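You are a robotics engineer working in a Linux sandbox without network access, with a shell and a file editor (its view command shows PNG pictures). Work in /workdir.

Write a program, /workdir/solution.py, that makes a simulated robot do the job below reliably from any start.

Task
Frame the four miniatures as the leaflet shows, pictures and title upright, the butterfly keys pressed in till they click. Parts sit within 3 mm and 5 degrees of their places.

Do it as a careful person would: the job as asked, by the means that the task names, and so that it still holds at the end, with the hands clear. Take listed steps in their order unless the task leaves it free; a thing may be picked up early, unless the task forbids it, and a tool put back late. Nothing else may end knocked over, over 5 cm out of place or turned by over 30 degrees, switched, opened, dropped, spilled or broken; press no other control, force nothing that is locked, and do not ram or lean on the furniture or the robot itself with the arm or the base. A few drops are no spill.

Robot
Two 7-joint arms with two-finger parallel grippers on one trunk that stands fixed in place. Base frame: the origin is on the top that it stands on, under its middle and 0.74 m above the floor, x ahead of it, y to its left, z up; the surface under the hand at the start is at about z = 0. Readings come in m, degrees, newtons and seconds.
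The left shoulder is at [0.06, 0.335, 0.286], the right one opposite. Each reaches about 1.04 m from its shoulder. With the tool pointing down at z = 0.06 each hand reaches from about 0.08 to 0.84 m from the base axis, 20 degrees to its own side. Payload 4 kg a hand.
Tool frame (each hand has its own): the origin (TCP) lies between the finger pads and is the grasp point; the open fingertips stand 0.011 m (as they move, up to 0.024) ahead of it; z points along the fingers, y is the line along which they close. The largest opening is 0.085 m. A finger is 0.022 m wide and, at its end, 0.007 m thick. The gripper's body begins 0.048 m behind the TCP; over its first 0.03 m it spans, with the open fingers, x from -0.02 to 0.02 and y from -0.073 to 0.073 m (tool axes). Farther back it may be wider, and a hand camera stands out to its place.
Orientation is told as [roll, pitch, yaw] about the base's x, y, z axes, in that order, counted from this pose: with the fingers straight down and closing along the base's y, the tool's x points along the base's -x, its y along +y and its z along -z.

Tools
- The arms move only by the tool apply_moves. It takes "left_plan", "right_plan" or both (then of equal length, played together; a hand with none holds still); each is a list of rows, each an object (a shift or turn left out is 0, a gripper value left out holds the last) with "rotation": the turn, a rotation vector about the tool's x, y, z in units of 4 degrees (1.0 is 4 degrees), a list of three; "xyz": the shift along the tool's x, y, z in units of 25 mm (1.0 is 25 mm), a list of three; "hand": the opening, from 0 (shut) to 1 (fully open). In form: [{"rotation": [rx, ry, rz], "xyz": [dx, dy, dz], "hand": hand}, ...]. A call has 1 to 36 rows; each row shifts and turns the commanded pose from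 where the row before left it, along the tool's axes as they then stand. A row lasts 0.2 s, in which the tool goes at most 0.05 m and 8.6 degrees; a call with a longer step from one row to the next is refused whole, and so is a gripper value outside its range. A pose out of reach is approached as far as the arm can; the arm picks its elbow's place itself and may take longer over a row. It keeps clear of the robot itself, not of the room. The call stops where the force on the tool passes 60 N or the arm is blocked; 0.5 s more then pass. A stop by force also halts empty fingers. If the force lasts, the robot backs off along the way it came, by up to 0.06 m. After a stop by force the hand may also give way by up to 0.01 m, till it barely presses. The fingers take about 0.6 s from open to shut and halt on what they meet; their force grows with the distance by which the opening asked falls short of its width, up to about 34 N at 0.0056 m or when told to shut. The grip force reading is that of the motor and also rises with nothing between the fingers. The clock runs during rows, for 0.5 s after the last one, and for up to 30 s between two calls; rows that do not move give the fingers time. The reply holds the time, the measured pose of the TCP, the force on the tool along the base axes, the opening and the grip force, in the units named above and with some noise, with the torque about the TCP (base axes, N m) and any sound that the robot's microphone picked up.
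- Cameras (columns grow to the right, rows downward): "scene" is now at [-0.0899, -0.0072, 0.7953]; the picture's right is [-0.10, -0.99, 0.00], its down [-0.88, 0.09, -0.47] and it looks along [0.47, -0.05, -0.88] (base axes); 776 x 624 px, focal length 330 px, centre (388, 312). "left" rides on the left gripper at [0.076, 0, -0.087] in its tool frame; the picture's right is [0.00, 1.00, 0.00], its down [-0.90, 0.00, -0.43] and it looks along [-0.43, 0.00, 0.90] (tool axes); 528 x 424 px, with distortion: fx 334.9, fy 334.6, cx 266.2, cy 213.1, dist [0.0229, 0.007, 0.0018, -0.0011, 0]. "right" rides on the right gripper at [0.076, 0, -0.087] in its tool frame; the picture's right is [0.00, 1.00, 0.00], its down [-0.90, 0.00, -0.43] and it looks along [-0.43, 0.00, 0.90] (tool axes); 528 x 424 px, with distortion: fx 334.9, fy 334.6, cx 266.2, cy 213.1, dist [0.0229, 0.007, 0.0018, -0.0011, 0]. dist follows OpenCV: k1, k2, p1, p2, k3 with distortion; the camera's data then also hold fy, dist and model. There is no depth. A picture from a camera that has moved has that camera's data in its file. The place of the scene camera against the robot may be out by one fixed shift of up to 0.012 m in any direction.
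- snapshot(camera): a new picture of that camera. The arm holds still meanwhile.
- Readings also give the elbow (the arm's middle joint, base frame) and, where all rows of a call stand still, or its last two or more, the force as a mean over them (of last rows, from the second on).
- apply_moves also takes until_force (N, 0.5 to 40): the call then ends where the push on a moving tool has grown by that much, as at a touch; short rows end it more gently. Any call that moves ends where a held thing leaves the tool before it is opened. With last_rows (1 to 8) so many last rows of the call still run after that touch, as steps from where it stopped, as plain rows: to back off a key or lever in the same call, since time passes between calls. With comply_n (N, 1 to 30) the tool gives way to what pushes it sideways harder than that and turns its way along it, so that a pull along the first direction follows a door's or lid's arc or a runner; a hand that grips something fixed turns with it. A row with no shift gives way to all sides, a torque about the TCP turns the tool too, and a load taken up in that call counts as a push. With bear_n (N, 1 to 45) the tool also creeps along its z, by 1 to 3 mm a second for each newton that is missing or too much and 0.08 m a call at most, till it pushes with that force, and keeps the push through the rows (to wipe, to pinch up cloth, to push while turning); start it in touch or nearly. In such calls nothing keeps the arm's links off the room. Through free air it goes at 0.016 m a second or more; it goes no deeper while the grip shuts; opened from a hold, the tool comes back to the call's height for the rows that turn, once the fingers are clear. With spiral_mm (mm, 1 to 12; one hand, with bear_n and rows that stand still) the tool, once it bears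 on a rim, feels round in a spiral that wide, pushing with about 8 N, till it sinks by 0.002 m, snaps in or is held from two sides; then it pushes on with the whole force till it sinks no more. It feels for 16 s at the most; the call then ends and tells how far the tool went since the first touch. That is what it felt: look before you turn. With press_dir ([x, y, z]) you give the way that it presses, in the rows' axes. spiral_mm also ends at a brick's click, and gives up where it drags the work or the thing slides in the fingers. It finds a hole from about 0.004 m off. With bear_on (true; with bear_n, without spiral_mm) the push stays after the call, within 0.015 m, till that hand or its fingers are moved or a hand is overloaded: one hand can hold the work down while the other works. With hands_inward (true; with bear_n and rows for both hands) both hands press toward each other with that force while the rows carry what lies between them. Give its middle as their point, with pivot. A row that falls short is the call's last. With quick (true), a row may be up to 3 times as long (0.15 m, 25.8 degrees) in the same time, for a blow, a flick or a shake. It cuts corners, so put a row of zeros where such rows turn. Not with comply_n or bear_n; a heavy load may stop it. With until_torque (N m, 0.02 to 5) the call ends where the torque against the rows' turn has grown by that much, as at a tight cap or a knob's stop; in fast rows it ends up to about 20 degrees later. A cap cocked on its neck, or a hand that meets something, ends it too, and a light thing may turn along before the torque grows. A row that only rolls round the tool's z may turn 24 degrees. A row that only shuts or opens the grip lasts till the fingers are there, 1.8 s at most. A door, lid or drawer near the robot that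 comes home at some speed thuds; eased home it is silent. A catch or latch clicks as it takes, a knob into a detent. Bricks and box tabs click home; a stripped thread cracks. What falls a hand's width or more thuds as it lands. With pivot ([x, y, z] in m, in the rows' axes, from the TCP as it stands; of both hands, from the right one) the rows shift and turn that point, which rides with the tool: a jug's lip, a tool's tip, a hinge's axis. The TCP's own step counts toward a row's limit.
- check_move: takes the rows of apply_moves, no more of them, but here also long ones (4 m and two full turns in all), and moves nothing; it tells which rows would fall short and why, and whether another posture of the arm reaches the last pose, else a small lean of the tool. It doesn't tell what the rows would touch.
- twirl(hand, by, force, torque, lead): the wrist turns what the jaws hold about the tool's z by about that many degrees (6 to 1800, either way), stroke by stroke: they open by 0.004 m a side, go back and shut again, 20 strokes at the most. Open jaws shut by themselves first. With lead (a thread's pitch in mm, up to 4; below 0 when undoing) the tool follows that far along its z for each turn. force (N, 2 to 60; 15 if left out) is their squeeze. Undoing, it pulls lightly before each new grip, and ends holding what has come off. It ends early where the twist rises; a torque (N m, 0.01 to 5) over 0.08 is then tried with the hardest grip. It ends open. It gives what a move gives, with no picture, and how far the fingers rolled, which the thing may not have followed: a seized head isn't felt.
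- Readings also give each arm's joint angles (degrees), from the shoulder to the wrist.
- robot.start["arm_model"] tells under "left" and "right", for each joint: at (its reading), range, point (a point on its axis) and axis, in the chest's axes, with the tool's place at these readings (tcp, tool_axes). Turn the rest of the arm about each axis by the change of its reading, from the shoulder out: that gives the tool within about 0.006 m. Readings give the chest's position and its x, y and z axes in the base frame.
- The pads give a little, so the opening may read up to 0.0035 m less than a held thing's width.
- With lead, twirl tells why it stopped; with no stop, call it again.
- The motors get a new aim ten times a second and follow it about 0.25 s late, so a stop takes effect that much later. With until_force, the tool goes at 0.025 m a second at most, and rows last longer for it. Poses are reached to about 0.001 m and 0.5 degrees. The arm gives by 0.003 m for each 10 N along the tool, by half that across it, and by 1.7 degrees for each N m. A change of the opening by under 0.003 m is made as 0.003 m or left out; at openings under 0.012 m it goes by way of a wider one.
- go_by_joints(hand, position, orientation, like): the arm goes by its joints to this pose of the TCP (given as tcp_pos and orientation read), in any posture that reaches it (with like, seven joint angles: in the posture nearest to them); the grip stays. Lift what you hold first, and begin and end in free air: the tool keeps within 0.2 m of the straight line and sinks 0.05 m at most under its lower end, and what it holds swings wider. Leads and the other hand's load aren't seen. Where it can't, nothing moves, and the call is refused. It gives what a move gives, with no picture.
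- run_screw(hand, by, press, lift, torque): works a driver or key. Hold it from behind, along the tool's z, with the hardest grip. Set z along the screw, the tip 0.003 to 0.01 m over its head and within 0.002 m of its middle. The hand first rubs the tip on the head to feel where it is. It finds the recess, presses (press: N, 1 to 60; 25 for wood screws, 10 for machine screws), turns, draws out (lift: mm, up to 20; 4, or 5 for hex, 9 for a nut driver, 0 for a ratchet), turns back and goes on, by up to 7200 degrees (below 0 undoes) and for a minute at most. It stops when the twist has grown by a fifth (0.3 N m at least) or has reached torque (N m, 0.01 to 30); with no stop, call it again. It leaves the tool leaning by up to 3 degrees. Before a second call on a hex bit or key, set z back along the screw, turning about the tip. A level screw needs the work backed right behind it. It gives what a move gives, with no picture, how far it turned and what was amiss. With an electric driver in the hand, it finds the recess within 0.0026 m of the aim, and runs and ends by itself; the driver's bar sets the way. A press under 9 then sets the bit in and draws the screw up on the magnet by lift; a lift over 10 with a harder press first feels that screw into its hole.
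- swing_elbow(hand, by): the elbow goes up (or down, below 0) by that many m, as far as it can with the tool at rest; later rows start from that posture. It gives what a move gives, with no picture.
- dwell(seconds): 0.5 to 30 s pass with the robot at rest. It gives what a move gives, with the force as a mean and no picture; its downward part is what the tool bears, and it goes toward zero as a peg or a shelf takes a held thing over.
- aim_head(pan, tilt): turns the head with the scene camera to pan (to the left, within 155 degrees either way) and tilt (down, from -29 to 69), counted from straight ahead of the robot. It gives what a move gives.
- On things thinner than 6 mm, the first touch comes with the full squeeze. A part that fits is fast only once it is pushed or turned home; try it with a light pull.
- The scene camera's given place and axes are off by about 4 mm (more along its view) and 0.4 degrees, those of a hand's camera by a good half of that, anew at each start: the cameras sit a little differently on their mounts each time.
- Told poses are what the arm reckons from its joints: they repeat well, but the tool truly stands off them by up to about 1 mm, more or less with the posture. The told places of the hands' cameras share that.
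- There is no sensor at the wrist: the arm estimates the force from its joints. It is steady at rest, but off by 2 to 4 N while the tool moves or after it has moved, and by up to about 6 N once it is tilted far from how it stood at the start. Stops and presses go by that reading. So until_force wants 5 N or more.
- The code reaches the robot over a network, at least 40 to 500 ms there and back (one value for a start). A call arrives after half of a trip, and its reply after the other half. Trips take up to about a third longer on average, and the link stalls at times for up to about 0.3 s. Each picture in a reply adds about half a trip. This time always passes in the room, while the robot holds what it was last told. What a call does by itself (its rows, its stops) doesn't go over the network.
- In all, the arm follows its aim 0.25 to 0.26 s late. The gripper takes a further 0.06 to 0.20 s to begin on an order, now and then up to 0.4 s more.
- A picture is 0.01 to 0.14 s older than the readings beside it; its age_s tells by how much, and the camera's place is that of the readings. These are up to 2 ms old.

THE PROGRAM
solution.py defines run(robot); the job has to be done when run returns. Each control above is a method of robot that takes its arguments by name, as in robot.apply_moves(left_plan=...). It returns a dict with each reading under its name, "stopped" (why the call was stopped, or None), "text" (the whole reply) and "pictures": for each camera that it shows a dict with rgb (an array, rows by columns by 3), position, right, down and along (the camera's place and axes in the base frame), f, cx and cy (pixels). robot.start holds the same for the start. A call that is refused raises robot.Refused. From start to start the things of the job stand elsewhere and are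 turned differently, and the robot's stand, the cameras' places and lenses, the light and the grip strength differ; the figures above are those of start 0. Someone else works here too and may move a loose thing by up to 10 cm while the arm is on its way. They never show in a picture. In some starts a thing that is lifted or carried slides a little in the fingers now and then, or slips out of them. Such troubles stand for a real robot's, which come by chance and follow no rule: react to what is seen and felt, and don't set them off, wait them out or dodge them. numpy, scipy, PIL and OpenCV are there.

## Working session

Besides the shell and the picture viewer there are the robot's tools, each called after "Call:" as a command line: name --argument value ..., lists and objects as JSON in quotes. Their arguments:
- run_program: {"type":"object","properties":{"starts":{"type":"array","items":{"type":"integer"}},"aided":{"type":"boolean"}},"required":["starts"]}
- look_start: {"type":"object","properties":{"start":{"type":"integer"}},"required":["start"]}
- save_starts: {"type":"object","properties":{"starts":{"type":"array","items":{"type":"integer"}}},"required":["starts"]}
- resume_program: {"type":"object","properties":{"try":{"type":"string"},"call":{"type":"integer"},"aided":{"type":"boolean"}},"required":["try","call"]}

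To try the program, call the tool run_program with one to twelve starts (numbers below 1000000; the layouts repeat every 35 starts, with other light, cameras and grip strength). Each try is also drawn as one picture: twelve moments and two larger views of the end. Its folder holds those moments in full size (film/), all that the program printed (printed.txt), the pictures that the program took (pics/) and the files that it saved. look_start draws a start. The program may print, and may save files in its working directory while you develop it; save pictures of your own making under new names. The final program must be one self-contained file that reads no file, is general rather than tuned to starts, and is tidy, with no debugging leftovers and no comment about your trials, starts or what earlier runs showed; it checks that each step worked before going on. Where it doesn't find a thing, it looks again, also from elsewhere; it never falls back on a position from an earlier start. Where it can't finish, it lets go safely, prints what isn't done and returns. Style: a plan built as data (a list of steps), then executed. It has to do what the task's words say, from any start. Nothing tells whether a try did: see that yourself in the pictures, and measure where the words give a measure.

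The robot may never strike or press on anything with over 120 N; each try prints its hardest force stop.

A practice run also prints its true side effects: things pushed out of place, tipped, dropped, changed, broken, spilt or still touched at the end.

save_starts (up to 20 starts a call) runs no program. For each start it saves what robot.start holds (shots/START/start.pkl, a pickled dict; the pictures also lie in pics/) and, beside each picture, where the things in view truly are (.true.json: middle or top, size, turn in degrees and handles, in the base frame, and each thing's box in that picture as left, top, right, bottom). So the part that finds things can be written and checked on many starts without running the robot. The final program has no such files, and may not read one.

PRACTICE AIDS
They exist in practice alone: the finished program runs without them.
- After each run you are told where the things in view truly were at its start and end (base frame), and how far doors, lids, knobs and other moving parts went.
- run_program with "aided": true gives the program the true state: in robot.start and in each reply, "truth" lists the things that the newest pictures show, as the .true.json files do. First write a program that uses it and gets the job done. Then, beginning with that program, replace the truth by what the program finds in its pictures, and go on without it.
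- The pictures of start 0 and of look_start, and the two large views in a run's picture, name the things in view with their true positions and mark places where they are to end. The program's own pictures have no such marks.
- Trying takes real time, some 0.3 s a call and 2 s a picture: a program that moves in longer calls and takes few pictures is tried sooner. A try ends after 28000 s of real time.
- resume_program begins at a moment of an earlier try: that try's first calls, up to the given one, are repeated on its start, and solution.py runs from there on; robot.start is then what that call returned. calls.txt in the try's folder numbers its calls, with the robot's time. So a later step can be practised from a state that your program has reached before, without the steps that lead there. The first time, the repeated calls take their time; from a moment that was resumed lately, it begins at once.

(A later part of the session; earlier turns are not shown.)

```bash
cd /workdir && sed -n 1,420p parts/h_job.py
```

```text
# ---------------------------------------------------------------- the job

@dataclass(eq=False)
class Place:
    """One part's place in the finished frame."""
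    name: str
    kind: Kind
    seat: np.ndarray    # in the board's frame
    pinned: bool = False


class Job:
    def __init__(self, robot):
        self.robot, self.arms = robot, Arms(robot)
        self.board = {}             # its pose as each hand's camera measures it
        self.scene_shift = pose()   # corrects the scene camera's told place
        self.loose = []             # the parts that lie about
        self.struck_off = []        # parts taken off that list; nothing is laid down where they were
        self.filled = []            # the places that have their part
        self.failed = []            # tool poses at which a grip went wrong
        self.clue = None            # where a part was last expected in vain
        self.upset = set()          # names of the kinds of which one may have tumbled
        self.roll_axis = (1, 0, 0)  # a tumbled part is always rolled the same way round

    # ---- the bench

    def scene_view(self):
        picture = self.robot.snapshot(camera='scene')['pictures']['scene']
        return View(picture, self.scene_shift @ told_pose(picture))

    @staticmethod
    def find_leaflet(view, bench):
        """The score and the pose of the leaflet's foot, sought behind the frame."""
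        return sweep(view, LEAFLET_FOOT, 'paper', bench @ pose(y=240), (150, 90), 3, range(-20, 21, 2))[0]

    def find_frame(self):
        """Finds the frame and the leaflet, which stands at its top, roughly; parks the arms."""
        arms, view = self.arms, self.scene_view()
        [(back_score, back)] = sweep(view, BOARD, 'black', pose(400), (250, 400), 4, range(0, 90, 5))
        sides = quarter_turns(refine([view], BOARD, back, rings=()).pose)
        leaflet_score, leaflet, bench = max(((*self.find_leaflet(view, T), T) for T in sides), key=lambda side: side[0])
        arms.room = Room(raised(bench, BOARD.height), leaflet)
        arms.room.mind(arms.joints)
        for hand in HANDS:
            arms.use(hand)
            arms.park()
            arms.room.mind(arms.joints)
        if back_score < 1.0 or leaflet_score < 0.6:
            raise Trouble('the frame back or the leaflet does not show well')

    def calibrate(self, hand):
        """Finds how the hand's camera really sits, and the board's pose, from two opposite views of the pegs."""
        arms, rough = self.arms, self.arms.room.board
        arms.use(hand)
        pairs = [[rough @ pose(yaw=yaw + turn) @ pose(-25, 0, 175, pitch=tilt) @ DOWN for turn in (0, 180)]
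                 for tilt in (0, 10) for yaw in (0, 90, 180, 270)]

        def effort(pair):
            (first, a), (second, b) = (arms.room.posture(hand, [T], arms.balls) for T in pair)
            if a is None or b is None:
                return math.inf
            return (first + second + (abs(a - arms.joints[hand]).max() + abs(a - b).max()) / 100
                    + 20 * sum(np.allclose(T, F) for T in pair for F in self.failed))

        views, tools = [], []
        for T in min(pairs, key=effort):
            self.failed.append(T)
            arms.travel(T)
            views.append(arms.look())
            tools.append(arms.tool)
        arms.camera[hand], self.board[hand] = solve_camera(views, tools, rough)
        self.failed.clear()
        if len(self.board) == 1:
            self.scene_shift = pose(*(self.board[hand][:2, 3] - rough[:2, 3]))
            arms.room.board, arms.room.leaflet = self.board[hand], self.scene_shift @ arms.room.leaflet

    def overviews(self):
        """Yields pictures of the bench: the scene camera's, then the parked hands' of what the arms hide from it."""
        self.arms.park()
        view, room = self.scene_view(), self.arms.room
        _, room.leaflet = self.find_leaflet(view, room.bench)
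        yield view
        for hand in sorted(HANDS, key=lambda hand: -SIDE[hand] * room.board[1, 3]):
            self.arms.use(hand)
            self.arms.open_wide()
            self.arms.travel(*room.parked[hand])
            yield self.arms.look()

    def like(self, kind):
        return [part for part in self.loose if part.kind.name == kind.name]

    def missing(self, kind):
        return max(0, sum(place.kind is kind and place not in self.filled for place in PLACES) - len(self.like(kind)))

    def list_parts(self, view):
        """Adds the missing parts that show in an overview to the list of loose parts."""
        room = self.arms.room
        view.hide(carry(room.bench, JIG_BASE.corners), 1)
        view.hide(carry(room.leaflet, LEAFLET), 1)
        view.hide(MAST_FOOT, 1)
        for part in self.loose + self.struck_off:
            view.hide(carry(part.pose, part.kind.shape.corners), 1)
        for kind, step, turn, least in SURVEY:
            for score, T in sweep(view, kind.shape, kind.colour, room.bench @ pose(y=25), (500, 340), step,
                                  range(0, kind.period, turn), self.missing(kind)) if self.missing(kind) else ():
                if score > least:
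                    self.loose.append(Part(kind, refine([view], kind.shape, T, (4, 4, 0.05, 0.02, 0.02, 15), ()).pose))
                    view.hide(carry(T, kind.shape.corners), 1)

    def survey(self):
        for view in self.overviews():
            self.list_parts(view)
            if not any(self.missing(place.kind) for place in PLACES):
                return

    def ways_to_lie(self, kind):
        return WAYS_TO_LIE.get(kind.name, [kind]) if kind.name in self.upset else [kind]

    def remember(self, view, kind, sighting):
        """Puts a part that a hand's camera has seen on the list, in place of older notes of it."""
        part = Part(kind, sighting.pose)
        self.struck_off = [old for old in self.struck_off if math.dist(old.pose[:2, 3], part.pose[:2, 3]) > 40]
        for old in self.like(kind):
            distance = math.dist(old.pose[:2, 3], part.pose[:2, 3])
            if distance < 20:
                self.loose.remove(old)
                part.pinned = old.pinned
            if distance < 3 and old.sure:
                part.kind, part.sure = old.kind, True
        if sighting.seen > 0.75:
            part.pinned = has_pins(view, part.pose) if kind is MOULDINGS else None
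            part.pose = upright(view, kind, part.pose)
        if part.kind.tumbled and part.kind not in TUMBLED_MOULDINGS:
            part.pose = max(quarter_turns(part.pose)[::kind.period // 90], key=lambda T: T[:3, 0] @ self.roll_axis)
        self.loose.append(part)
        return part

    def inspect(self, sought):
        """Renews the list of loose parts from a hand's picture; returns those like `sought` that show well."""
        view, centre = self.arms.look(), sought.pose[:2, 3].copy()
        for part in self.loose:
            near = math.dist(part.pose[:2, 3], centre) < part.kind.shape.radius + 80
            if near and part is not sought and not part.askew:
                sighting = refine([view], part.kind.shape, part.pose, rings=(3,))
                if sighting.support > 0.6 and sighting.seen > 0.4:
                    part.pose = sighting.pose
        self.struck_off.append(sought)
        found = spot([view], self.ways_to_lie(sought.kind), centre, 125, self.frame(), guesses=[sought.pose])
        parts = [(self.remember(view, kind, sighting), sighting) for kind, sighting in found]
        self.loose = [part for part in self.loose if part is not sought]
        return [part for part, sighting in parts if sighting.seen > 0.75]

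    def scan(self, place, centre):
        """Looks round a point for a place's part, however it lies; tells whether one turned up."""
        kind, known = place.kind, len(self.loose) + len(self.filled)
        self.upset.add(kind.name)
        views = self.arms.survey_from((*centre, 10), 110 + kind.shape.radius / 2)
        if self.sits(views, place):
            self.filled.append(place)
        seated = [carry(self.arms.room.board @ p.seat, kind.shape.corners) for p in self.filled if p.kind is kind]
        for found in spot(views, self.ways_to_lie(kind), centre, 100, self.frame(), self.obstacles(), seated=seated):
            self.remember(views[0], *found)
        return len(self.loose) + len(self.filled) > known

    def trace_lost(self, place):
        """Looks where a part was dropped or disturbed."""
        clues = [part.pose[:2, 3] for part in self.loose if part.lost]
        self.loose = [part for part in self.loose if not part.lost]
        for self.clue in clues:
            if self.scan(place, self.clue):
                return

    def searches(self, place):
        """Looks ever wider for a missing part, and yields after each look."""
        if not self.missing(place.kind):
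            # All are known but none suits, so their pins need another look.
            for part in self.like(place.kind):
                part.pinned = None
            yield True
        for view in self.overviews():
            self.list_parts(view)
            yield True
        grid = box((0, -170, 170, -340, 340, -510, 510), (-215, -55, 105, 265), [0])
        points = [(x, y) for x, y, _ in carry(self.arms.room.bench, grid) if x > 50]
        if self.clue is not None:
            points = [self.clue] + sorted(points, key=lambda point: math.dist(point, self.clue))
        for point in points:
            with contextlib.suppress(Trouble):
                self.scan(place, point)
            yield True
        self.struck_off, self.failed = [], []

    def frame(self):
        """The jig and the frame as it now stands, as (prism, pose)."""
        room = self.arms.room
        return ([(prism, room.bench) for prism in (JIG_BASE, JIG_RIM, BOARD)]
                + [(place.kind.shape, room.board @ place.seat) for place in self.filled])

    def obstacles(self, but=None):
        return self.frame() + [(part.kind.shape, part.pose) for part in self.loose if part is not but]

    def free_spots(self, kind, near, but=None):
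        """Poses in which a part can lie on the bench with room for the fingers, the roomy and near ones first."""
        bench, radius = self.arms.room.bench, kind.shape.radius
        obstacles = self.obstacles(but) + [(part.kind.shape, part.pose) for part in self.struck_off]
        outline = kind.shape.points[::max(1, len(kind.shape.points) // 24)]
        step, turn = (20, 30) if radius > 100 else (40, 90)
        grid = carry(bench, box(range(-400, 401, step), range(-175, 175, 45), [0]))
        tight = []
        for point, yaw in itertools.product(sorted(grid[:, :2], key=lambda point: math.dist(point, near)),
                                            range(0, 360, turn)):
            T = pose(*point, yaw=yaw)
            rim = carry(T, outline)
            if rim[:, 0].min() > 150 and np.all(abs(carry(inv(bench), rim)[:, :2]) < (440, 190)):
                room = min((-prism.depth(carry(inv(P), rim)).max() for prism, P in obstacles
                            if math.dist(point, P[:2, 3]) < prism.radius + radius + 40), default=40)
                if room >= 40:
                    yield T
                elif room > 18:
                    tight.append(T)
        yield from tight

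    def room_for_hand(self, T, opening, but):
        """Whether a hand that leans low over the bench at pose T is clear of all that lies there."""
        balls = moved_balls(T, hand_balls(opening))
        balls = balls[balls[:, 2] - balls[:, 3] < 42]
        x, y, _ = carry(inv(self.arms.room.bench), balls[:, :3]).T
        return (abs(x).max() < 440 and y.max() < 215
                and all((prism.depth(carry(inv(P), balls[:, :3])) < -balls[:, 3]).all()
                        for prism, P in self.obstacles(but)))

    # ---- taking a part

    def grasp_for(self, part, seat, but=None, anyhow=False):
        options = grips(part, self.obstacles(but or part), self.failed, anyhow)
        return choose_grasp(self.arms.room, part, options, seat, self.arms.joints, self.arms.hand)

    def onward(self, part, place, but=None):
        """A grasp that takes a part to its seat or, if it has tumbled, rolls it over; or None."""
        if not part.kind.tumbled:
            return self.grasp_for(part, self.arms.room.board @ place.seat, but)
        for T in itertools.islice(self.free_spots(part.kind, part.pose[:2, 3], but or part), 40):
            T = rolled(part.kind, T)
            grasp = self.grasp_for(part, T, but)
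            if grasp and self.room_for_hand(T @ grasp.tool, grasp.opening, but or part):
                return replace(grasp, stopover=T)
        return None

    def plan_grasp(self, part, place):
        """The grasp that takes the part on or, where that is awkward, to a stopover; None if it is out of reach."""
        grasp = None if part.askew else self.onward(part, place)
        if not grasp or grasp.cost > 22 + 12 * part.kind.tumbled:
            for T in itertools.islice(self.free_spots(part.kind, part.pose[:2, 3], part), 0, 120, 3):
                first = self.grasp_for(part, T, anyhow=True)
                if first and grasp and first.cost + 8 > grasp.cost:
                    break
                then = first and self.onward(Part(part.kind, T @ pose(yaw=first.turn)), place, part)
                if then and (not grasp or then.cost + 8 < grasp.cost):
                    return replace(first, stopover=T @ pose(yaw=first.turn))
        return grasp

    def setbacks(self, part):
        """How often a grip has gone wrong where this part seems to lie."""
        return sum(part.kind.shape.depth([(inv(part.pose) @ T)[:3, 3]])[0] > -15 for T in self.failed)

    def candidates(self, place):
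        return [part for part in self.like(place.kind) if part.pinned in (None, place.pinned)]

    def select(self, place):
        """The loose part that suits this place best, with an eye on the places still to fill."""
        parts = self.candidates(place)
        urgent = [part for part in parts if part.askew or part.kind.tumbled or part.pinned]
        if urgent or len(parts) == 1:
            return (urgent or parts)[-1]
        places = [place] + [p for p in PLACES if p is not place and p not in self.filled
                            and (p.kind, p.pinned) == (place.kind, place.pinned)]
        grasps = [[self.onward(part, p) for part in parts] for p in places[:len(parts)]]
        return parts[linear_sum_assignment([[grasp.cost if grasp else 60 for grasp in row] for row in grasps])[1][0]]

    def approach(self, place):
        """Brings a hand over a part for this place and looks at it; returns the part and the grasp.

        Returns None if the part turns out to sit in its place."""
        arms, searches, part, clear = self.arms, self.searches(place), None, []
        self.trace_lost(place)
        for _ in range(30):
            while place not in self.filled and not self.candidates(place):
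                if not next(searches, False):
                    raise Trouble(f'no {place.kind.name} is to be found within reach', worth=4)
            if place in self.filled:
                return None
            part = part or self.select(place)
            grasp = self.plan_grasp(part, place) if self.setbacks(part) < 3 else None
            if grasp is None:
                self.loose.remove(part)
                self.struck_off.append(part)
                part = None
                continue
            look = grasp.on(part) @ pose(*part.kind.look)
            if (part in clear and grasp.hand == arms.hand and np.less(apart(arms.tool, look), (30, 25)).all()
                    and abs(grasp.joints - arms.joints[arms.hand]).max() < 60):
                return part, grasp
            arms.use(grasp.hand)
            arms.open_wide()
            self.failed.append(grasp.on(part))
            arms.travel(look, grasp.joints)
            self.failed.pop()
            if part.askew:
                return part, grasp
            expected, clear = part.pose[:2, 3], self.inspect(part)
            near = [p for p in self.candidates(place) if math.dist(p.pose[:2, 3], expected) < 130]
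            part = min(near, key=lambda p: math.dist(p.pose[:2, 3], expected), default=None)
            if not clear:
                self.clue = expected
        raise Trouble(f'no {place.kind.name} could be made out from near')

    def check_before_grip(self, part):
        """Measures the part once more from just above it."""
        view, sigma = self.arms.look(), (3, 3, 0.3, 1, 1, 3) if part.askew else LYING
        fits = [(way, refine([view], way.shape, part.pose, sigma)) for way in self.ways_to_lie(part.kind)]
        found = distinct((way, sighting) for way, sighting in fits
                         if sighting.support > (0.45 if way.shape is PLATE else 0.55)
                         and right_face(view, way, sighting) and np.less(apart(sighting.pose, part.pose), (4, 8)).all())
        if not found:
            part.lost = part.askew
            raise Trouble(f'the {part.kind.name} is no longer where it was')
        kind, part.pose = found[0][0], found[0][1].pose
        if kind is not part.kind and not part.sure:
            part.kind, part.sure = kind, True
            raise Trouble(f'the {kind.name} lies on another face than it seemed')

    def pick(self, part, grasp):
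        """Grips the part and lifts it."""
        arms, kind, over = self.arms, part.kind, functools.partial(grasp.on, part)
        self.failed.append(over(0))
        if apart(arms.tool, over(0))[1] > 25:
            arms.travel(over(100), arms.room.posture(arms.hand, [over(100), over(0)], arms.balls)[1])
        arms.move(over(kind.shape.height + 14), opening=grasp.opening)
        self.check_before_grip(part)
        arms.feel(over(kind.shape.height + 4), over(0))
        part.lost = True
        if math.dist(arms.tool[:3, 3], over(0)[:3, 3]) > 2:
            raise Trouble(f'the fingers met something beside the {kind.name}')
        arms.set_fingers(0)
        if not -3.5 < arms.opening - grasp.width < 2 + abs(grasp.lean) / 5:
            arms.set_fingers(grasp.opening)
            raise Trouble(f'the fingers did not close on the {kind.name}')
        self.failed.pop()
        self.loose.remove(part)
        error = inv(over(0)) @ arms.tool
        arms.load = (kind, grasp.tool @ pose(error[0, 3], 0, error[2, 3], pitch=turn_between(pose(), error)[1]))
        arms.width, arms.heard, self.clue = min(arms.opening, grasp.width), '', None
        arms.rise()

    def let_go(self, away):
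        """Opens the fingers a little and draws them back in this direction."""
        arms = self.arms
        arms.load = None
        arms.set_fingers(arms.width + 5)
        arms.move(*(pose(*np.multiply(away, distance)) @ arms.aim for distance in (12, 35)), stride=12)

    def lay_down(self, spots):
        """Lays the held part on the bench, in the first of these poses that the hand can reach."""
        arms, (kind, held) = self.arms, self.arms.load
        for T in spots:
            above = raised(T @ held, SAFE_HEIGHT + 6)
            joints = arms.room.posture(arms.hand, [above, T @ held], arms.balls)[1]
            if joints is not None:
                arms.travel(above, joints)
                arms.move(raised(T @ held, 30))
                arms.feel(raised(T @ held, -8), force=6)
                doubtful = abs(arms.tool[2, 3] - (T @ held)[2, 3]) > 5
                self.loose.append(Part(kind, pose(*T[:2, 3], yaw=yaw_of(T)), lost=doubtful))
                self.roll_axis = T[:3, 0]
                return self.let_go(-arms.tool[:3, 2])
        raise Trouble(f'there is no room to lay the {kind.name} down')

    # ---- putting it in

    def landmarks(self, place, mouldings=False):
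        """The bare pegs, and if wanted the other mouldings, as shapes with their poses on the board."""
        sides = [p for p in self.filled + [place] * mouldings if p.kind is MOULDINGS]
        return ([(PEG, T) for T in PEGS if all(math.dist(T[:2, 3], side.seat[:2, 3]) > 55 for side in sides)]
                + [(MOULDING_TOP, side.seat) for side in sides if mouldings and side is not place])

    def target(self, place):
        """What is measured to find a place, as a shape in the frame of its seat."""
        if place.kind is KEYS:
            return RECESS
        if place.kind is TITLE:
            marks = [(MOULDING_TOP, BOTTOM.seat)] + [(pin, BOTTOM.seat @ T) for pin, T in PINS]
        else:
            marks = self.landmarks(place)
        return Group((shape, inv(place.seat) @ T) for shape, T in marks)

    def measure(self, place):
        """Measures the held part and its seat in one picture; returns the seat."""
        arms, (kind, held) = self.arms, self.arms.load
        view = arms.look()
        part = held_pose(view, kind, arms.tool @ inv(held), arms.tool)
        if part.support < 0.45 or apart(part.pose, arms.tool @ inv(held))[1] > 12:
            raise Trouble(f'the {kind.name} is not square in the fingers')
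        arms.load = (kind, inv(part.pose) @ arms.tool)
        view.hide(carry(part.pose, kind.shape.corners))
        sigma = (3, 3, 0.05, 0.02, 0.02, 0.1) if kind is KEYS else (3, 3, 0.3, 0.1, 0.1, 1)
        seat = refine([view], self.target(place), self.board[arms.hand] @ place.seat, sigma, (2, 4))
        if seat.support < 0.4:
            raise Trouble(f'the place of the {place.name} cannot be made out')
        return seat.pose

    def insert(self, seat):
        """Lowers the held part into its seat, feeling round if it catches; tells whether it went in."""
        arms, (kind, held) = self.arms, self.arms.load

        def standing():
            return carry(inv(seat) @ arms.tool @ inv(held), (0, 0, 0))[2] - kind.stop

        aside = pose(y=-2.5) if kind is MOULDINGS else pose()
        arms.move(raised(seat @ aside @ held, min(kind.hover[-1], kind.entry + 20)))
        arms.feel(raised(seat @ aside @ held, kind.entry + 4), raised(seat @ held, kind.entry + 3),
```

```bash
cd /workdir && sed -n 420,600p parts/h_job.py
```

```text
        arms.feel(raised(seat @ aside @ held, kind.entry + 4), raised(seat @ held, kind.entry + 3),
                  raised(seat @ held, kind.stop or -6))
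        if 1.7 < standing() < kind.entry + 5:
            arms.bear(15, spiral_mm=4)
        if kind is TITLE and standing() < 3.5:
            arms.feel(raised(arms.aim, -10), force=15)
        return standing() < (2.4 if kind.shape is MINIATURE else 3.5)

    def sits(self, views, place):
        """Whether the pictures show the place's part within 3 mm and 5 degrees of its seat, the right way up."""
        kind, board = place.kind, self.board[self.arms.hand]
        marks = refine(views, Group(self.landmarks(place, mouldings=True)), board, (3, 3, 0.3, 0.1, 0.1, 0.7), (2, 4))
        seat = (marks.pose if marks.support > 0.45 else board) @ place.seat
        found = refine(views, kind.shape, raised(seat, 0.5), (3, 3, 0.5, 0.2, 0.2, 3))
        error = inv(seat) @ upright(views[0], kind, found.pose)
        shift, turn = math.hypot(*error[:2, 3]), apart(error, pose())[1]
        if kind.shape is MINIATURE:
            # Down in its pocket it has less play than this, and none of the black back shows within its outline.
            if shift > 2.2 or turn > 1.3 or colour_share(views[0], MINIATURE, 'black', found.pose) > 0.06:
                return False
        return found.seen > 0.7 and genuine(views[0], kind, found, 0.55) and max(shift, error[2, 3]) < 3 and turn < 5

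    def take(self, place):
        """Gets a part for the place into a hand so that it can be fitted; returns the grasp, or None if it sits."""
        for _ in range(8):
            plan = self.approach(place)
            if plan is None:
                return None
            part, grasp = plan
            self.pick(part, grasp)
            if grasp.stopover is None:
                return grasp
            self.lay_down([grasp.stopover])
        raise Trouble(f'the {place.kind.name} cannot be gripped so that it reaches its place')

    def fit(self, place):
        """Takes a part to its place in the frame and sees that it sits there."""
        arms, kind, grasp = self.arms, place.kind, self.take(place)
        if grasp is None:
            return
        turn = pose(yaw=grasp.turn)
        poses = seating_poses(kind, self.board[arms.hand] @ place.seat @ turn, grasp.tool)
        joints = arms.room.posture(arms.hand, poses, hand_balls(grasp.opening))[1]
        for _ in range(2):
            arms.travel(poses[0], joints)
            seat = self.measure(place) @ turn
            if self.insert(seat):
                break
        else:
            raise Trouble(f'the {kind.name} does not go in')
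        self.loose.append(Part(kind, seat, lost=True))
        self.let_go((0, 0, 1))
        arms.move(poses[2], opening=FULL_OPENING)
        if not self.sits([arms.look()], place):
            raise Trouble(f'the {kind.name} does not sit in its place')
        self.loose.pop()
        self.filled.append(place)

    def press(self, place):
        """Presses a key in with the shut fingers, harder and harder, till it clicks."""
        arms = self.arms
        if place not in self.filled:
            self.fit(place)
        if 'snap' not in arms.heard:
            tops = {hand: self.board[hand] @ raised(place.seat, KEY.height + fingertip(0)) for hand in HANDS}
            pushes = [(hand, tops[hand] @ pose(yaw=spin) @ DOWN) for hand in HANDS for spin in (90, 270, 0, 180)]
            options = [(hand, [raised(T, 22), T], 0) for hand, T in pushes]
            hand, (above, T), joints = arms.easiest(options, hand_balls(0))
            arms.use(hand)
            arms.set_fingers(0)
            arms.travel(above, joints)
            for force in (22, 38):
                if 'snap' not in arms.heard:
                    arms.feel(raised(T, -32), force=force)
            if 'snap' not in arms.heard:
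                arms.bear(45)
            arms.move(above)
        if 'snap' not in arms.heard:
            self.upset.add(KEYS.name)
            self.filled.remove(place)
            self.loose.append(Part(TUMBLED_KEYS[0], raised(self.board[arms.hand] @ place.seat, 1)))
            raise Trouble('the key does not click; it has to come out again')

    def review(self):
        """Looks over the frame, from nearer where a part does not show well; what has come loose is fitted anew."""
        arms, amiss = self.arms, []
        for place in PLACES:
            if place not in self.filled:
                self.fit(place)
        views = arms.survey_from(arms.room.board[:3, 3] + (0, 0, 15), 190)
        for place in PLACES:
            if not any(self.sits([view], place) for view in views):
                seat = arms.room.board @ place.seat
                views = arms.survey_from(seat[:3, 3], 110 + place.kind.shape.radius / 2) + views[:2]
                if not any(self.sits([view], place) for view in views[:2]):
                    amiss.append(place)
        for place in amiss:
            if place in PICTURES + [NAMEPLATE]:
                self.filled.remove(place)
                self.loose.append(Part(place.kind, arms.room.board @ place.seat, lost=True))
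        if amiss:
            raise Trouble('not seen in place: ' + ', '.join(place.name for place in amiss))

    # ---- carrying out the plan

    def free_hand(self):
        """Gets the working hand empty and into free air after something went wrong."""
        arms = self.arms
        self.loose, arms.fallen = self.loose + arms.fallen, []
        if arms.load:
            self.lay_down(self.free_spots(arms.load[0], arms.tool[:2, 3]))
        if arms.hand:
            arms.rise()

    def attempt(self, step):
        """Carries out a step, trying again after trouble; tells whether it got done."""
        tries = step.tries
        while tries > 0:
            try:
                self.free_hand()
                step.action(self, *step.arguments)
                return True
            except (Trouble, self.robot.Refused, ValueError, cv2.error) as trouble:
                print(f'{step.title}: {trouble}')
                tries -= getattr(trouble, 'worth', 1)
        return False

    def stand_clear(self):
        self.free_hand()
        self.arms.park()


@dataclass(frozen=True)
class Step:
    title: str
    action: object
    arguments: tuple = ()
    tries: int = 3


BOTTOM = Place('pinned moulding', MOULDINGS, pose(0, -96), pinned=True)
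PICTURES = [Place(MINIATURES[colour].name, MINIATURES[colour], pose(x, y))
            for colour, x, y in (('green', -36, 36), ('yellow', 36, 36), ('red', -36, -36), ('blue', 36, -36))]
SIDES = [Place(f'{name} moulding', MOULDINGS, pose(yaw=turn) @ BOTTOM.seat)
         for name, turn in (('right', 90), ('top', 180), ('left', 270))]
CORNERS = [Place(f'{name} key', KEYS, pose(yaw=turn) @ pose(96.2, 96.2, 12.5, yaw=-45))
           for name, turn in (('top right', 0), ('top left', 90), ('bottom left', 180), ('bottom right', 270))]
NAMEPLATE = Place('title plate', TITLE, raised(BOTTOM.seat, MOULDING.height))
PLACES = PICTURES + [BOTTOM] + SIDES + CORNERS + [NAMEPLATE]


def fitting(place):
    return Step(f'fit the {place.name}', Job.fit, (place,), tries=10)


def pressing(place):
    return Step(f'press the {place.name}', Job.press, (place,), tries=6)


PLAN = [
    Step('find the frame', Job.find_frame),
    *(Step(f'set up the {hand} camera', Job.calibrate, (hand,)) for hand in HANDS),
    Step('find the parts', Job.survey),
    *(fitting(place) for place in PICTURES + [BOTTOM] + SIDES),
    *(step for place in CORNERS for step in (fitting(place), pressing(place))),
    fitting(NAMEPLATE),
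    Step('look over the frame', Job.review, tries=6),
]


def run(robot):
    job, left = Job(robot), list(PLAN)
    try:
        while left and job.attempt(left[0]):
            left.pop(0)
    finally:
        job.attempt(Step('stand clear', Job.stand_clear))
        print('Not done: ' + '; '.join(step.title for step in left) if left else 'The miniatures are framed.')
```

```bash
cd /workdir && cat parts/f_motion.py && cat dev/x_flip.py && cat parts/b_shapes.py
```

```text
# ---------------------------------------------------------------- moving

class Trouble(Exception):
    """A step went wrong; it may be tried again.  `worth` is how many of its tries that has used up."""

    def __init__(self, text, worth=1):
        super().__init__(text)
        self.worth = worth


def tool_in(reading, hand):
    return pose(*(1000 * np.array(reading[f'{hand}_tcp_pos'])), *reading[f'{hand}_orientation']) @ DOWN


class Arms:
    """The robot's controls in mm and poses.  One hand works while the other is parked."""

    def __init__(self, robot):
        self.robot, self.reading = robot, robot.start
        self.camera = {hand: inv(tool_in(robot.start, hand)) @ told_pose(robot.start['pictures'][hand])
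                       for hand in HANDS}
        self.room = None
        self.hand = None    # the one at work
        self.aim = None     # its commanded pose, from which rows count
        self.trail = []     # the stops (pose, joints) on its way since it was parked
        self.load = None    # (kind, the tool's pose in the part's frame) of what it holds
        self.width = None   # of what it holds
        self.fallen = []    # where the part that last slipped out of the fingers may be
        self.heard = ''

    @property
    def tool(self):
        return tool_in(self.reading, self.hand)

    @property
    def opening(self):
        return 1000 * self.reading[f'{self.hand}_grip_width']

    @property
    def joints(self):
        return {hand: np.array(self.reading[f'{hand}_joint angles']) for hand in HANDS}

    @property
    def balls(self):
        return np.vstack([hand_balls(self.opening)] + ([load_balls(*self.load)] if self.load else []))

    def look(self):
        view = View(self.robot.snapshot(camera=self.hand)['pictures'][self.hand], self.tool @ self.camera[self.hand])
        for corners in finger_solids(self.opening):
            view.hide(carry(self.tool, corners))
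        view.hide(carry(self.room.leaflet, LEAFLET))
        return view

    def note(self, reply):
        """Takes in a reply; tells whether the call was stopped."""
        before, self.reading = self.tool, reply
        if reply['stopped']:
            self.aim = self.tool
        self.heard += str(reply.get('heard', ''))
        if self.load and (self.opening < self.width - 4 or 'left the tool' in str(reply['stopped'])):
            kind, self.load, self.aim = self.load[0], None, self.tool
            way = math.dist(before[:2, 3], self.tool[:2, 3]) + 1
            self.fallen = [Part(kind, between(self.tool, before, min(back / way, 1)), lost=True)
                           for back in np.arange(50, way + 100, 120)]
            raise Trouble(f'the {kind.name} slipped out of the fingers')
        if 'leant on' in reply['text']:
            self.aim = self.tool
            raise Trouble('the arm touched something')
        return bool(reply['stopped'])

    def play(self, rows, **options):
        return self.note(self.robot.apply_moves(**{f'{self.hand}_plan': rows}, **options))

    def move(self, *poses, stride=30.0, opening=None, again=True, **options):
        """Goes straight through these poses; tells whether it was stopped on the way."""
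        rows, path = [], [self.aim]
        for goal in poses:
            distance, angle = apart(path[-1], goal)
            for left in range(max(1, math.ceil(distance / stride), math.ceil(angle / 6)), 0, -1):
                now, then = path[-1], between(path[-1], goal, 1 / left)
                rows.append({'xyz': ((inv(now) @ then)[:3, 3] / 25).tolist(),
                             'rotation': (turn_between(now, then) / 4).tolist()})
                path.append(then)
        if opening is not None:
            rows[0]['hand'] = min(1.0, opening / FULL_OPENING)
        for first in range(0, len(rows), 36):
            stopped = self.play(rows[first:first + 36], **options)
            fell_short = 'out of reach' in self.reading['text']
            if stopped:
                if 'as much as was asked' in self.reading['stopped'] and not fell_short:
                    self.aim = nearest_on(path[first:first + 37], self.tool[:3, 3])
                return True
            if fell_short:
                self.aim = self.tool
                if again:
                    return self.move(poses[-1], stride=stride / 2, again=False, **options)
                if apart(self.tool, poses[-1])[0] > 2:
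                    raise Trouble('the arm cannot get there')
                return False
        self.aim = path[-1]
        return False

    def feel(self, *poses, force=8.0):
        """Goes slowly through these poses; tells whether it met something."""
        return self.move(*poses, stride=3.0, until_force=force)

    def bear(self, force, **options):
        """Presses straight down with this force."""
        self.play([{'xyz': [0, 0, 0]}] * 3, bear_n=force, press_dir=(-self.tool[2, :3]).tolist(), **options)
        self.aim = self.tool

    def set_fingers(self, opening):
        self.play([{'hand': float(np.clip(opening / FULL_OPENING, 0, 1))}, {'xyz': [0, 0, 0]}])

    def rise(self, height=SAFE_HEIGHT + 6):
        """Lifts the hand straight up till it and its load are this far above the bench."""
        missing = height - lowest(self.tool, self.balls)
        if missing > 3:
            self.move(raised(self.aim, min(missing, 12)), raised(self.aim, missing), stride=15)

    def travel(self, goal, joints=None):
        """Takes the working hand through free air to a pose."""
        if joints is None:
            joints = self.room.posture(self.hand, [goal], self.balls)[1]
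        if joints is None:
            raise Trouble('a pose is out of reach')
        self.rise()
        ways = [(0, True)] * bool(self.load and self.load[0].small) + [(lift, False) for lift in (0, 30, 120, 240)]
        for lift, skirt in ways:
            start, trail = (self.tool, self.joints[self.hand]), [self.room.parked[self.hand], *self.trail[-8:]]
            stops = self.room.route(self.hand, start, (goal, joints), self.balls, lift, trail if lift else (), skirt)
            try:
                for T, like in stops or ():
                    orientation = Rotation.from_matrix((T @ DOWN)[:3, :3]).as_euler('xyz', degrees=True)
                    if self.note(self.robot.go_by_joints(hand=self.hand, position=(T[:3, 3] / 1000).tolist(),
                                                         orientation=orientation.tolist(), like=like.tolist())):
                        raise Trouble('the arm was stopped on its way')
                    self.aim = T
                    self.trail.append((T, like))
            except self.robot.Refused:
                continue
            if stops:
                return
        raise Trouble('there is no free way for the arm')

    def easiest(self, options, balls):
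        """Of several (hand, poses, cost), the hand, poses and first joint angles that take the least effort."""
        best = (math.inf, None)
        for hand, poses, cost in options:
            cost += 3 * (hand != self.hand)
            effort, joints = self.room.posture(hand, poses, balls) if cost < best[0] else (0, None)
            if joints is not None:
                cost += effort + abs(joints - self.joints[hand]).max() / 60
                best = min(best, (cost, (hand, poses, joints)), key=lambda choice: choice[0])
        if best[1] is None:
            raise Trouble('neither hand can get there')
        return best[1]

    def survey_from(self, point, height):
        """Two pictures of a point's surroundings, taken side by side by the hand that gets there best."""
        aims = [(tilt, pose(*point, yaw=yaw) @ pose(pitch=tilt) @ pose(z=height) @ DOWN)
                for tilt in (10, 25, -10, 40) for yaw in range(0, 360, 45)]
        hand, (first, second), joints = self.easiest([(hand, [T @ pose(y=-25), T @ pose(y=25)], abs(tilt - 10) / 8)
                                                      for tilt, T in aims for hand in HANDS], hand_balls(FULL_OPENING))
        self.use(hand)
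        self.open_wide()
        self.travel(first, joints)
        views = [self.look()]
        self.move(second)
        return views + [self.look()]

    def open_wide(self):
        if self.opening < FULL_OPENING - 5:
            self.rise()
            self.set_fingers(FULL_OPENING)

    def park(self):
        if self.hand:
            self.travel(*self.room.parked[self.hand])
        self.hand, self.trail = None, []

    def use(self, hand):
        if hand != self.hand:
            self.park()
            self.hand = hand
            self.aim = self.tool


# dev: turns two miniatures face down, and drops two keys and the plate where they are measured
def _upset(job,place):
    arms=job.arms; kind=place.kind
    part,_=job.approach(place)
    for _ in range(2):
        part.kind=WAYS_TO_LIE[kind.name][1]
        grasp=job.plan_grasp(part,place)
        if grasp is None: part.kind=kind; return
        arms.use(grasp.hand); arms.open_wide(); arms.travel(grasp.on(part)@pose(*kind.look),grasp.joints)
        job.check_before_grip=lambda part:None
        try: job.pick(part,grasp)
        finally: del job.check_before_grip
        job.lay_down([grasp.stopover]); part=job.loose[-1]
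        if lean_of(grasp.stopover)>5: break
    part.lost=True; part.kind=kind
    print('upset',kind.name,np.round(_vec(grasp.stopover)).tolist())
for _p in (PICTURES[1],PICTURES[3]):
    _i=[s.title for s in PLAN].index('fit the '+_p.name)
    PLAN.insert(_i,Step('upset',_upset,(_p,)))
_ld=Job.lay_down
def _lay(job,spots):
    k=job.arms.load[0]; _ld(job,spots); _log('>> laid',k.name,_NAMES.get(id(k.shape)),k.tumbled,_vec(job.loose[-1].pose),job.loose[-1].lost)
Job.lay_down=_lay
_todo=[CORNERS[0],CORNERS[2],NAMEPLATE]
_ms=Job.measure
def _measure(job,place):
    if place in _todo:
        _todo.remove(place); arms=job.arms; kind=arms.load[0]; arms.load=None; arms.set_fingers(arms.width+6)
        arms.fallen=[Part(kind,arms.tool,lost=True)]
        raise Trouble('DROPPED at %s'%np.round(carry(inv(arms.room.board)@arms.tool,(0,0,24))).tolist())
    return _ms(job,place)
Job.measure=_measure
# ---------------------------------------------------------------- shapes

class Prism:
    """An upright solid with a counter-clockwise outline, seen by its edges.

    Its foot may be smaller than its top by `chamfer`.  `profile` gives an uneven top as (distances
    from the middle, heights)."""

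    def __init__(self, outline, height, spacing, foot_weight=0.3, chamfer=0.0, profile=None, most=200):
        self.outline, self.height, self.foot_weight = np.array(outline, float), height, foot_weight
        self.half = abs(self.outline).max(axis=0)
        self.radius = np.linalg.norm(self.outline, axis=1).max()
        points, along = [], []
        for a, b in zip(self.outline, np.roll(self.outline, -1, axis=0)):
            length = np.linalg.norm(b - a)
            for s in np.linspace(1.3, length - 1.3, min(most, max(2, round(length / spacing)))):
                x, y = a + (b - a) * s / length
                points.append([x, y, np.interp(abs(x), *profile) if profile else height])
                along.append([*((b - a) / length), 0.0])
        self.points, self.along = np.array(points), np.array(along)
        self.outward = np.cross(self.along, (0, 0, 1))
        self.feet = self.points * (1, 1, 0) - chamfer * self.outward
        hull = cv2.convexHull(self.outline.astype(np.float32))
        self.exposed = np.array([cv2.pointPolygonTest(hull, (p[0], p[1]), True) < 3.2 for p in points])
        self.corners = np.array([(x, y, z) for x, y in hull[:, 0] for z in (0, height)])
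        grid = box(*(np.arange(-half, half, max(1.5, self.radius / 25)) for half in self.half), [height])
        self.face = grid[self.depth(grid) > 1.2]

    def depth(self, points):
        """How far inside the outline each point lies; below zero outside."""
        contour = self.outline.astype(np.float32)
        return np.array([cv2.pointPolygonTest(contour, (p[0], p[1]), True) for p in points])

    def edges(self, eye):
        """Points, directions and weights of the edges that show from `eye`."""
        sight = eye - self.points
        side_px = 335 * self.height * (sight * self.outward).sum(axis=1) / (sight ** 2).sum(axis=1)
        foot = (side_px > 3) & self.exposed & (self.foot_weight > 0)
        weight = np.where((side_px > 0.5) & (side_px <= 3), 0.3, 1.0)
        return (np.vstack([self.points, self.feet[foot]]), np.vstack([self.along, self.along[foot]]),
                np.concatenate([weight, np.full(foot.sum(), self.foot_weight)]))


class Round:
    """A peg or pin, given as rings of (radius, height) and seen by its silhouette."""

    def __init__(self, *rings):
        self.rings = np.array(rings, float)
        angles = np.radians(np.arange(0, 360, 22.5))
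        self.outward = np.column_stack([np.cos(angles), np.sin(angles)])

    def edges(self, eye):
        shear = self.outward @ (-eye[:2] / eye[2])
        ring = self.rings[np.argmax(self.rings[:, 0] + np.outer(shear, self.rings[:, 1]), axis=1)]
        along = np.column_stack([-self.outward[:, 1], self.outward[:, 0], np.zeros(len(ring))])
        return np.column_stack([self.outward * ring[:, :1], ring[:, 1]]), along, np.ones(len(ring))


class Group:
    """Several shapes, each with its pose."""

    def __init__(self, members):
        self.members = list(members)

    def edges(self, eye):
        found = [(T, *shape.edges(carry(inv(T), eye))) for shape, T in self.members]
        return (np.vstack([carry(T, points) for T, points, _, _ in found]),
                np.vstack([along @ T[:3, :3].T for T, _, along, _ in found]),
                np.concatenate([weight for _, _, _, weight in found]))


def mirrored(right_half):
    return list(right_half) + [(-x, y) for x, y in reversed(right_half)]


def butterfly(length, width, waist):
    upper = [(length / 2, width / 2), (0, waist / 2), (-length / 2, width / 2)]
    return upper + [(-x, -y) for x, y in upper]


MINIATURE = Prism(rectangle(56, 56), 12, 3.0)
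MOULDING = Prism(mirrored([(111.4, -16), (98.7, -3.3), (93.0, -13.1), (83.5, -3.8), (93.4, 2.0), (79.4, 16)]), 22, 3.0)
MOULDING_ON_SHORT_SIDE = Prism(rectangle(222.8, 22), 32, 3.0)
MOULDING_ON_LONG_SIDE = Prism(rectangle(222.8, 22), 32, 3.0, profile=((79.4, 111.4), (32, 0)))
MOULDING_TOP = Prism(MOULDING.outline, 22, 1.5, foot_weight=0)
KEY = Prism(butterfly(22, 12.3, 6.0), 13, 1.2, chamfer=0.7)
KEY_UPSIDE_DOWN = Prism(butterfly(20.6, 10.8, 4.7), 13, 1.2, chamfer=-0.7)
KEY_ON_SIDE = Prism(rectangle(22, 12.8), 12.4, 1.2, foot_weight=0, profile=((0, 11), (9.3, 12.4)))
KEY_ON_END = Prism(rectangle(12.6, 12.6), 22, 1.0, foot_weight=0)
RECESS = Prism(butterfly(23, 13.4, 7), 9.5, 1.0, foot_weight=0)
PLATE = Prism(rectangle(76, 18), 9, 2.0)
PLATE_ON_SIDE = Prism(rectangle(76, 9), 18, 2.0, foot_weight=0.6)
JIG_BASE = Prism(rectangle(259, 259), 6, 6.0, foot_weight=0)
JIG_RIM = Prism(rectangle(241.6, 241.6), 12, 6.0, foot_weight=0)
BOARD = Prism(rectangle(224, 224), 15, 6.0, foot_weight=0)
LEAFLET_FOOT = Prism(rectangle(420, 24), 0, 8.0)
LEAFLET = np.array([(x, -12 + 142 * up, 265 * up) for x in np.linspace(-210, 210, 22) for up in np.linspace(0, 1, 16)])
PEG = Round((3, 0), (3, 7), (2, 9))
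PEGS = [side @ pose(x, -96) for side in quarter_turns(pose()) for x in (-50, 50)]
PINS = [(Round((1.5, 31)), pose(x)) for x in (-31, 31)]
HOLES = Group((Round((2.5, PLATE.height)), T) for _, T in PINS)
# What is measured of a part in the fingers stresses the features that fix it along the jaws.
IN_HAND = {MINIATURE: MINIATURE,
           MOULDING: Prism(MOULDING.outline, 22, 1.5, most=50),
           KEY: Prism(KEY.outline, 13, 1.2, foot_weight=1, chamfer=0.7),
           PLATE: Group([(PLATE, pose()), (HOLES, pose())])}

# A colour is one or more ranges of log(R/G), log(B/G) and log(G), each counted from the bench's own colour.
ANY = (-9, 9)
GLARE = ((0.05, 0.50), (-1.1, 0.14), (0.06, 9))
COLOURS = {
    'green': [((-9, -0.10), (-9, -0.28), ANY)],
    'yellow': [((0.10, 0.60), (-9, -0.80), (-0.1, 9)), ((0.0, 0.25), (-9, -0.2), (0.03, 9))],
    'red': [((0.72, 9), (-9, 0.15), ANY), ((0.55, 9), (-0.45, 0.15), (-0.4, 9))],
    'blue': [((-9, 0.10), (0.25, 9), (-1.0, 9))],
    'canvas': [((0.05, 0.32), (-0.10, 0.32), (-0.45, 9))],
    'dark wood': [((0.24, 0.85), (-0.32, 0.30), (-9, -0.12))],
    'pale wood': [((0.15, 0.48), (-0.40, 0.02), (-0.15, 9)), ((0.2, 0.45), (-0.40, -0.12), (-0.35, 9)), GLARE],
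    'brass': [((0.17, 0.55), (-1.1, -0.30), (-0.55, 9)), GLARE],
    'black': [((-0.1, 0.35), (-0.1, 0.5), (-9, -0.45))],
    'paper': [((0.04, 0.35), (0.0, 0.35), (-0.05, 9))],
}
```

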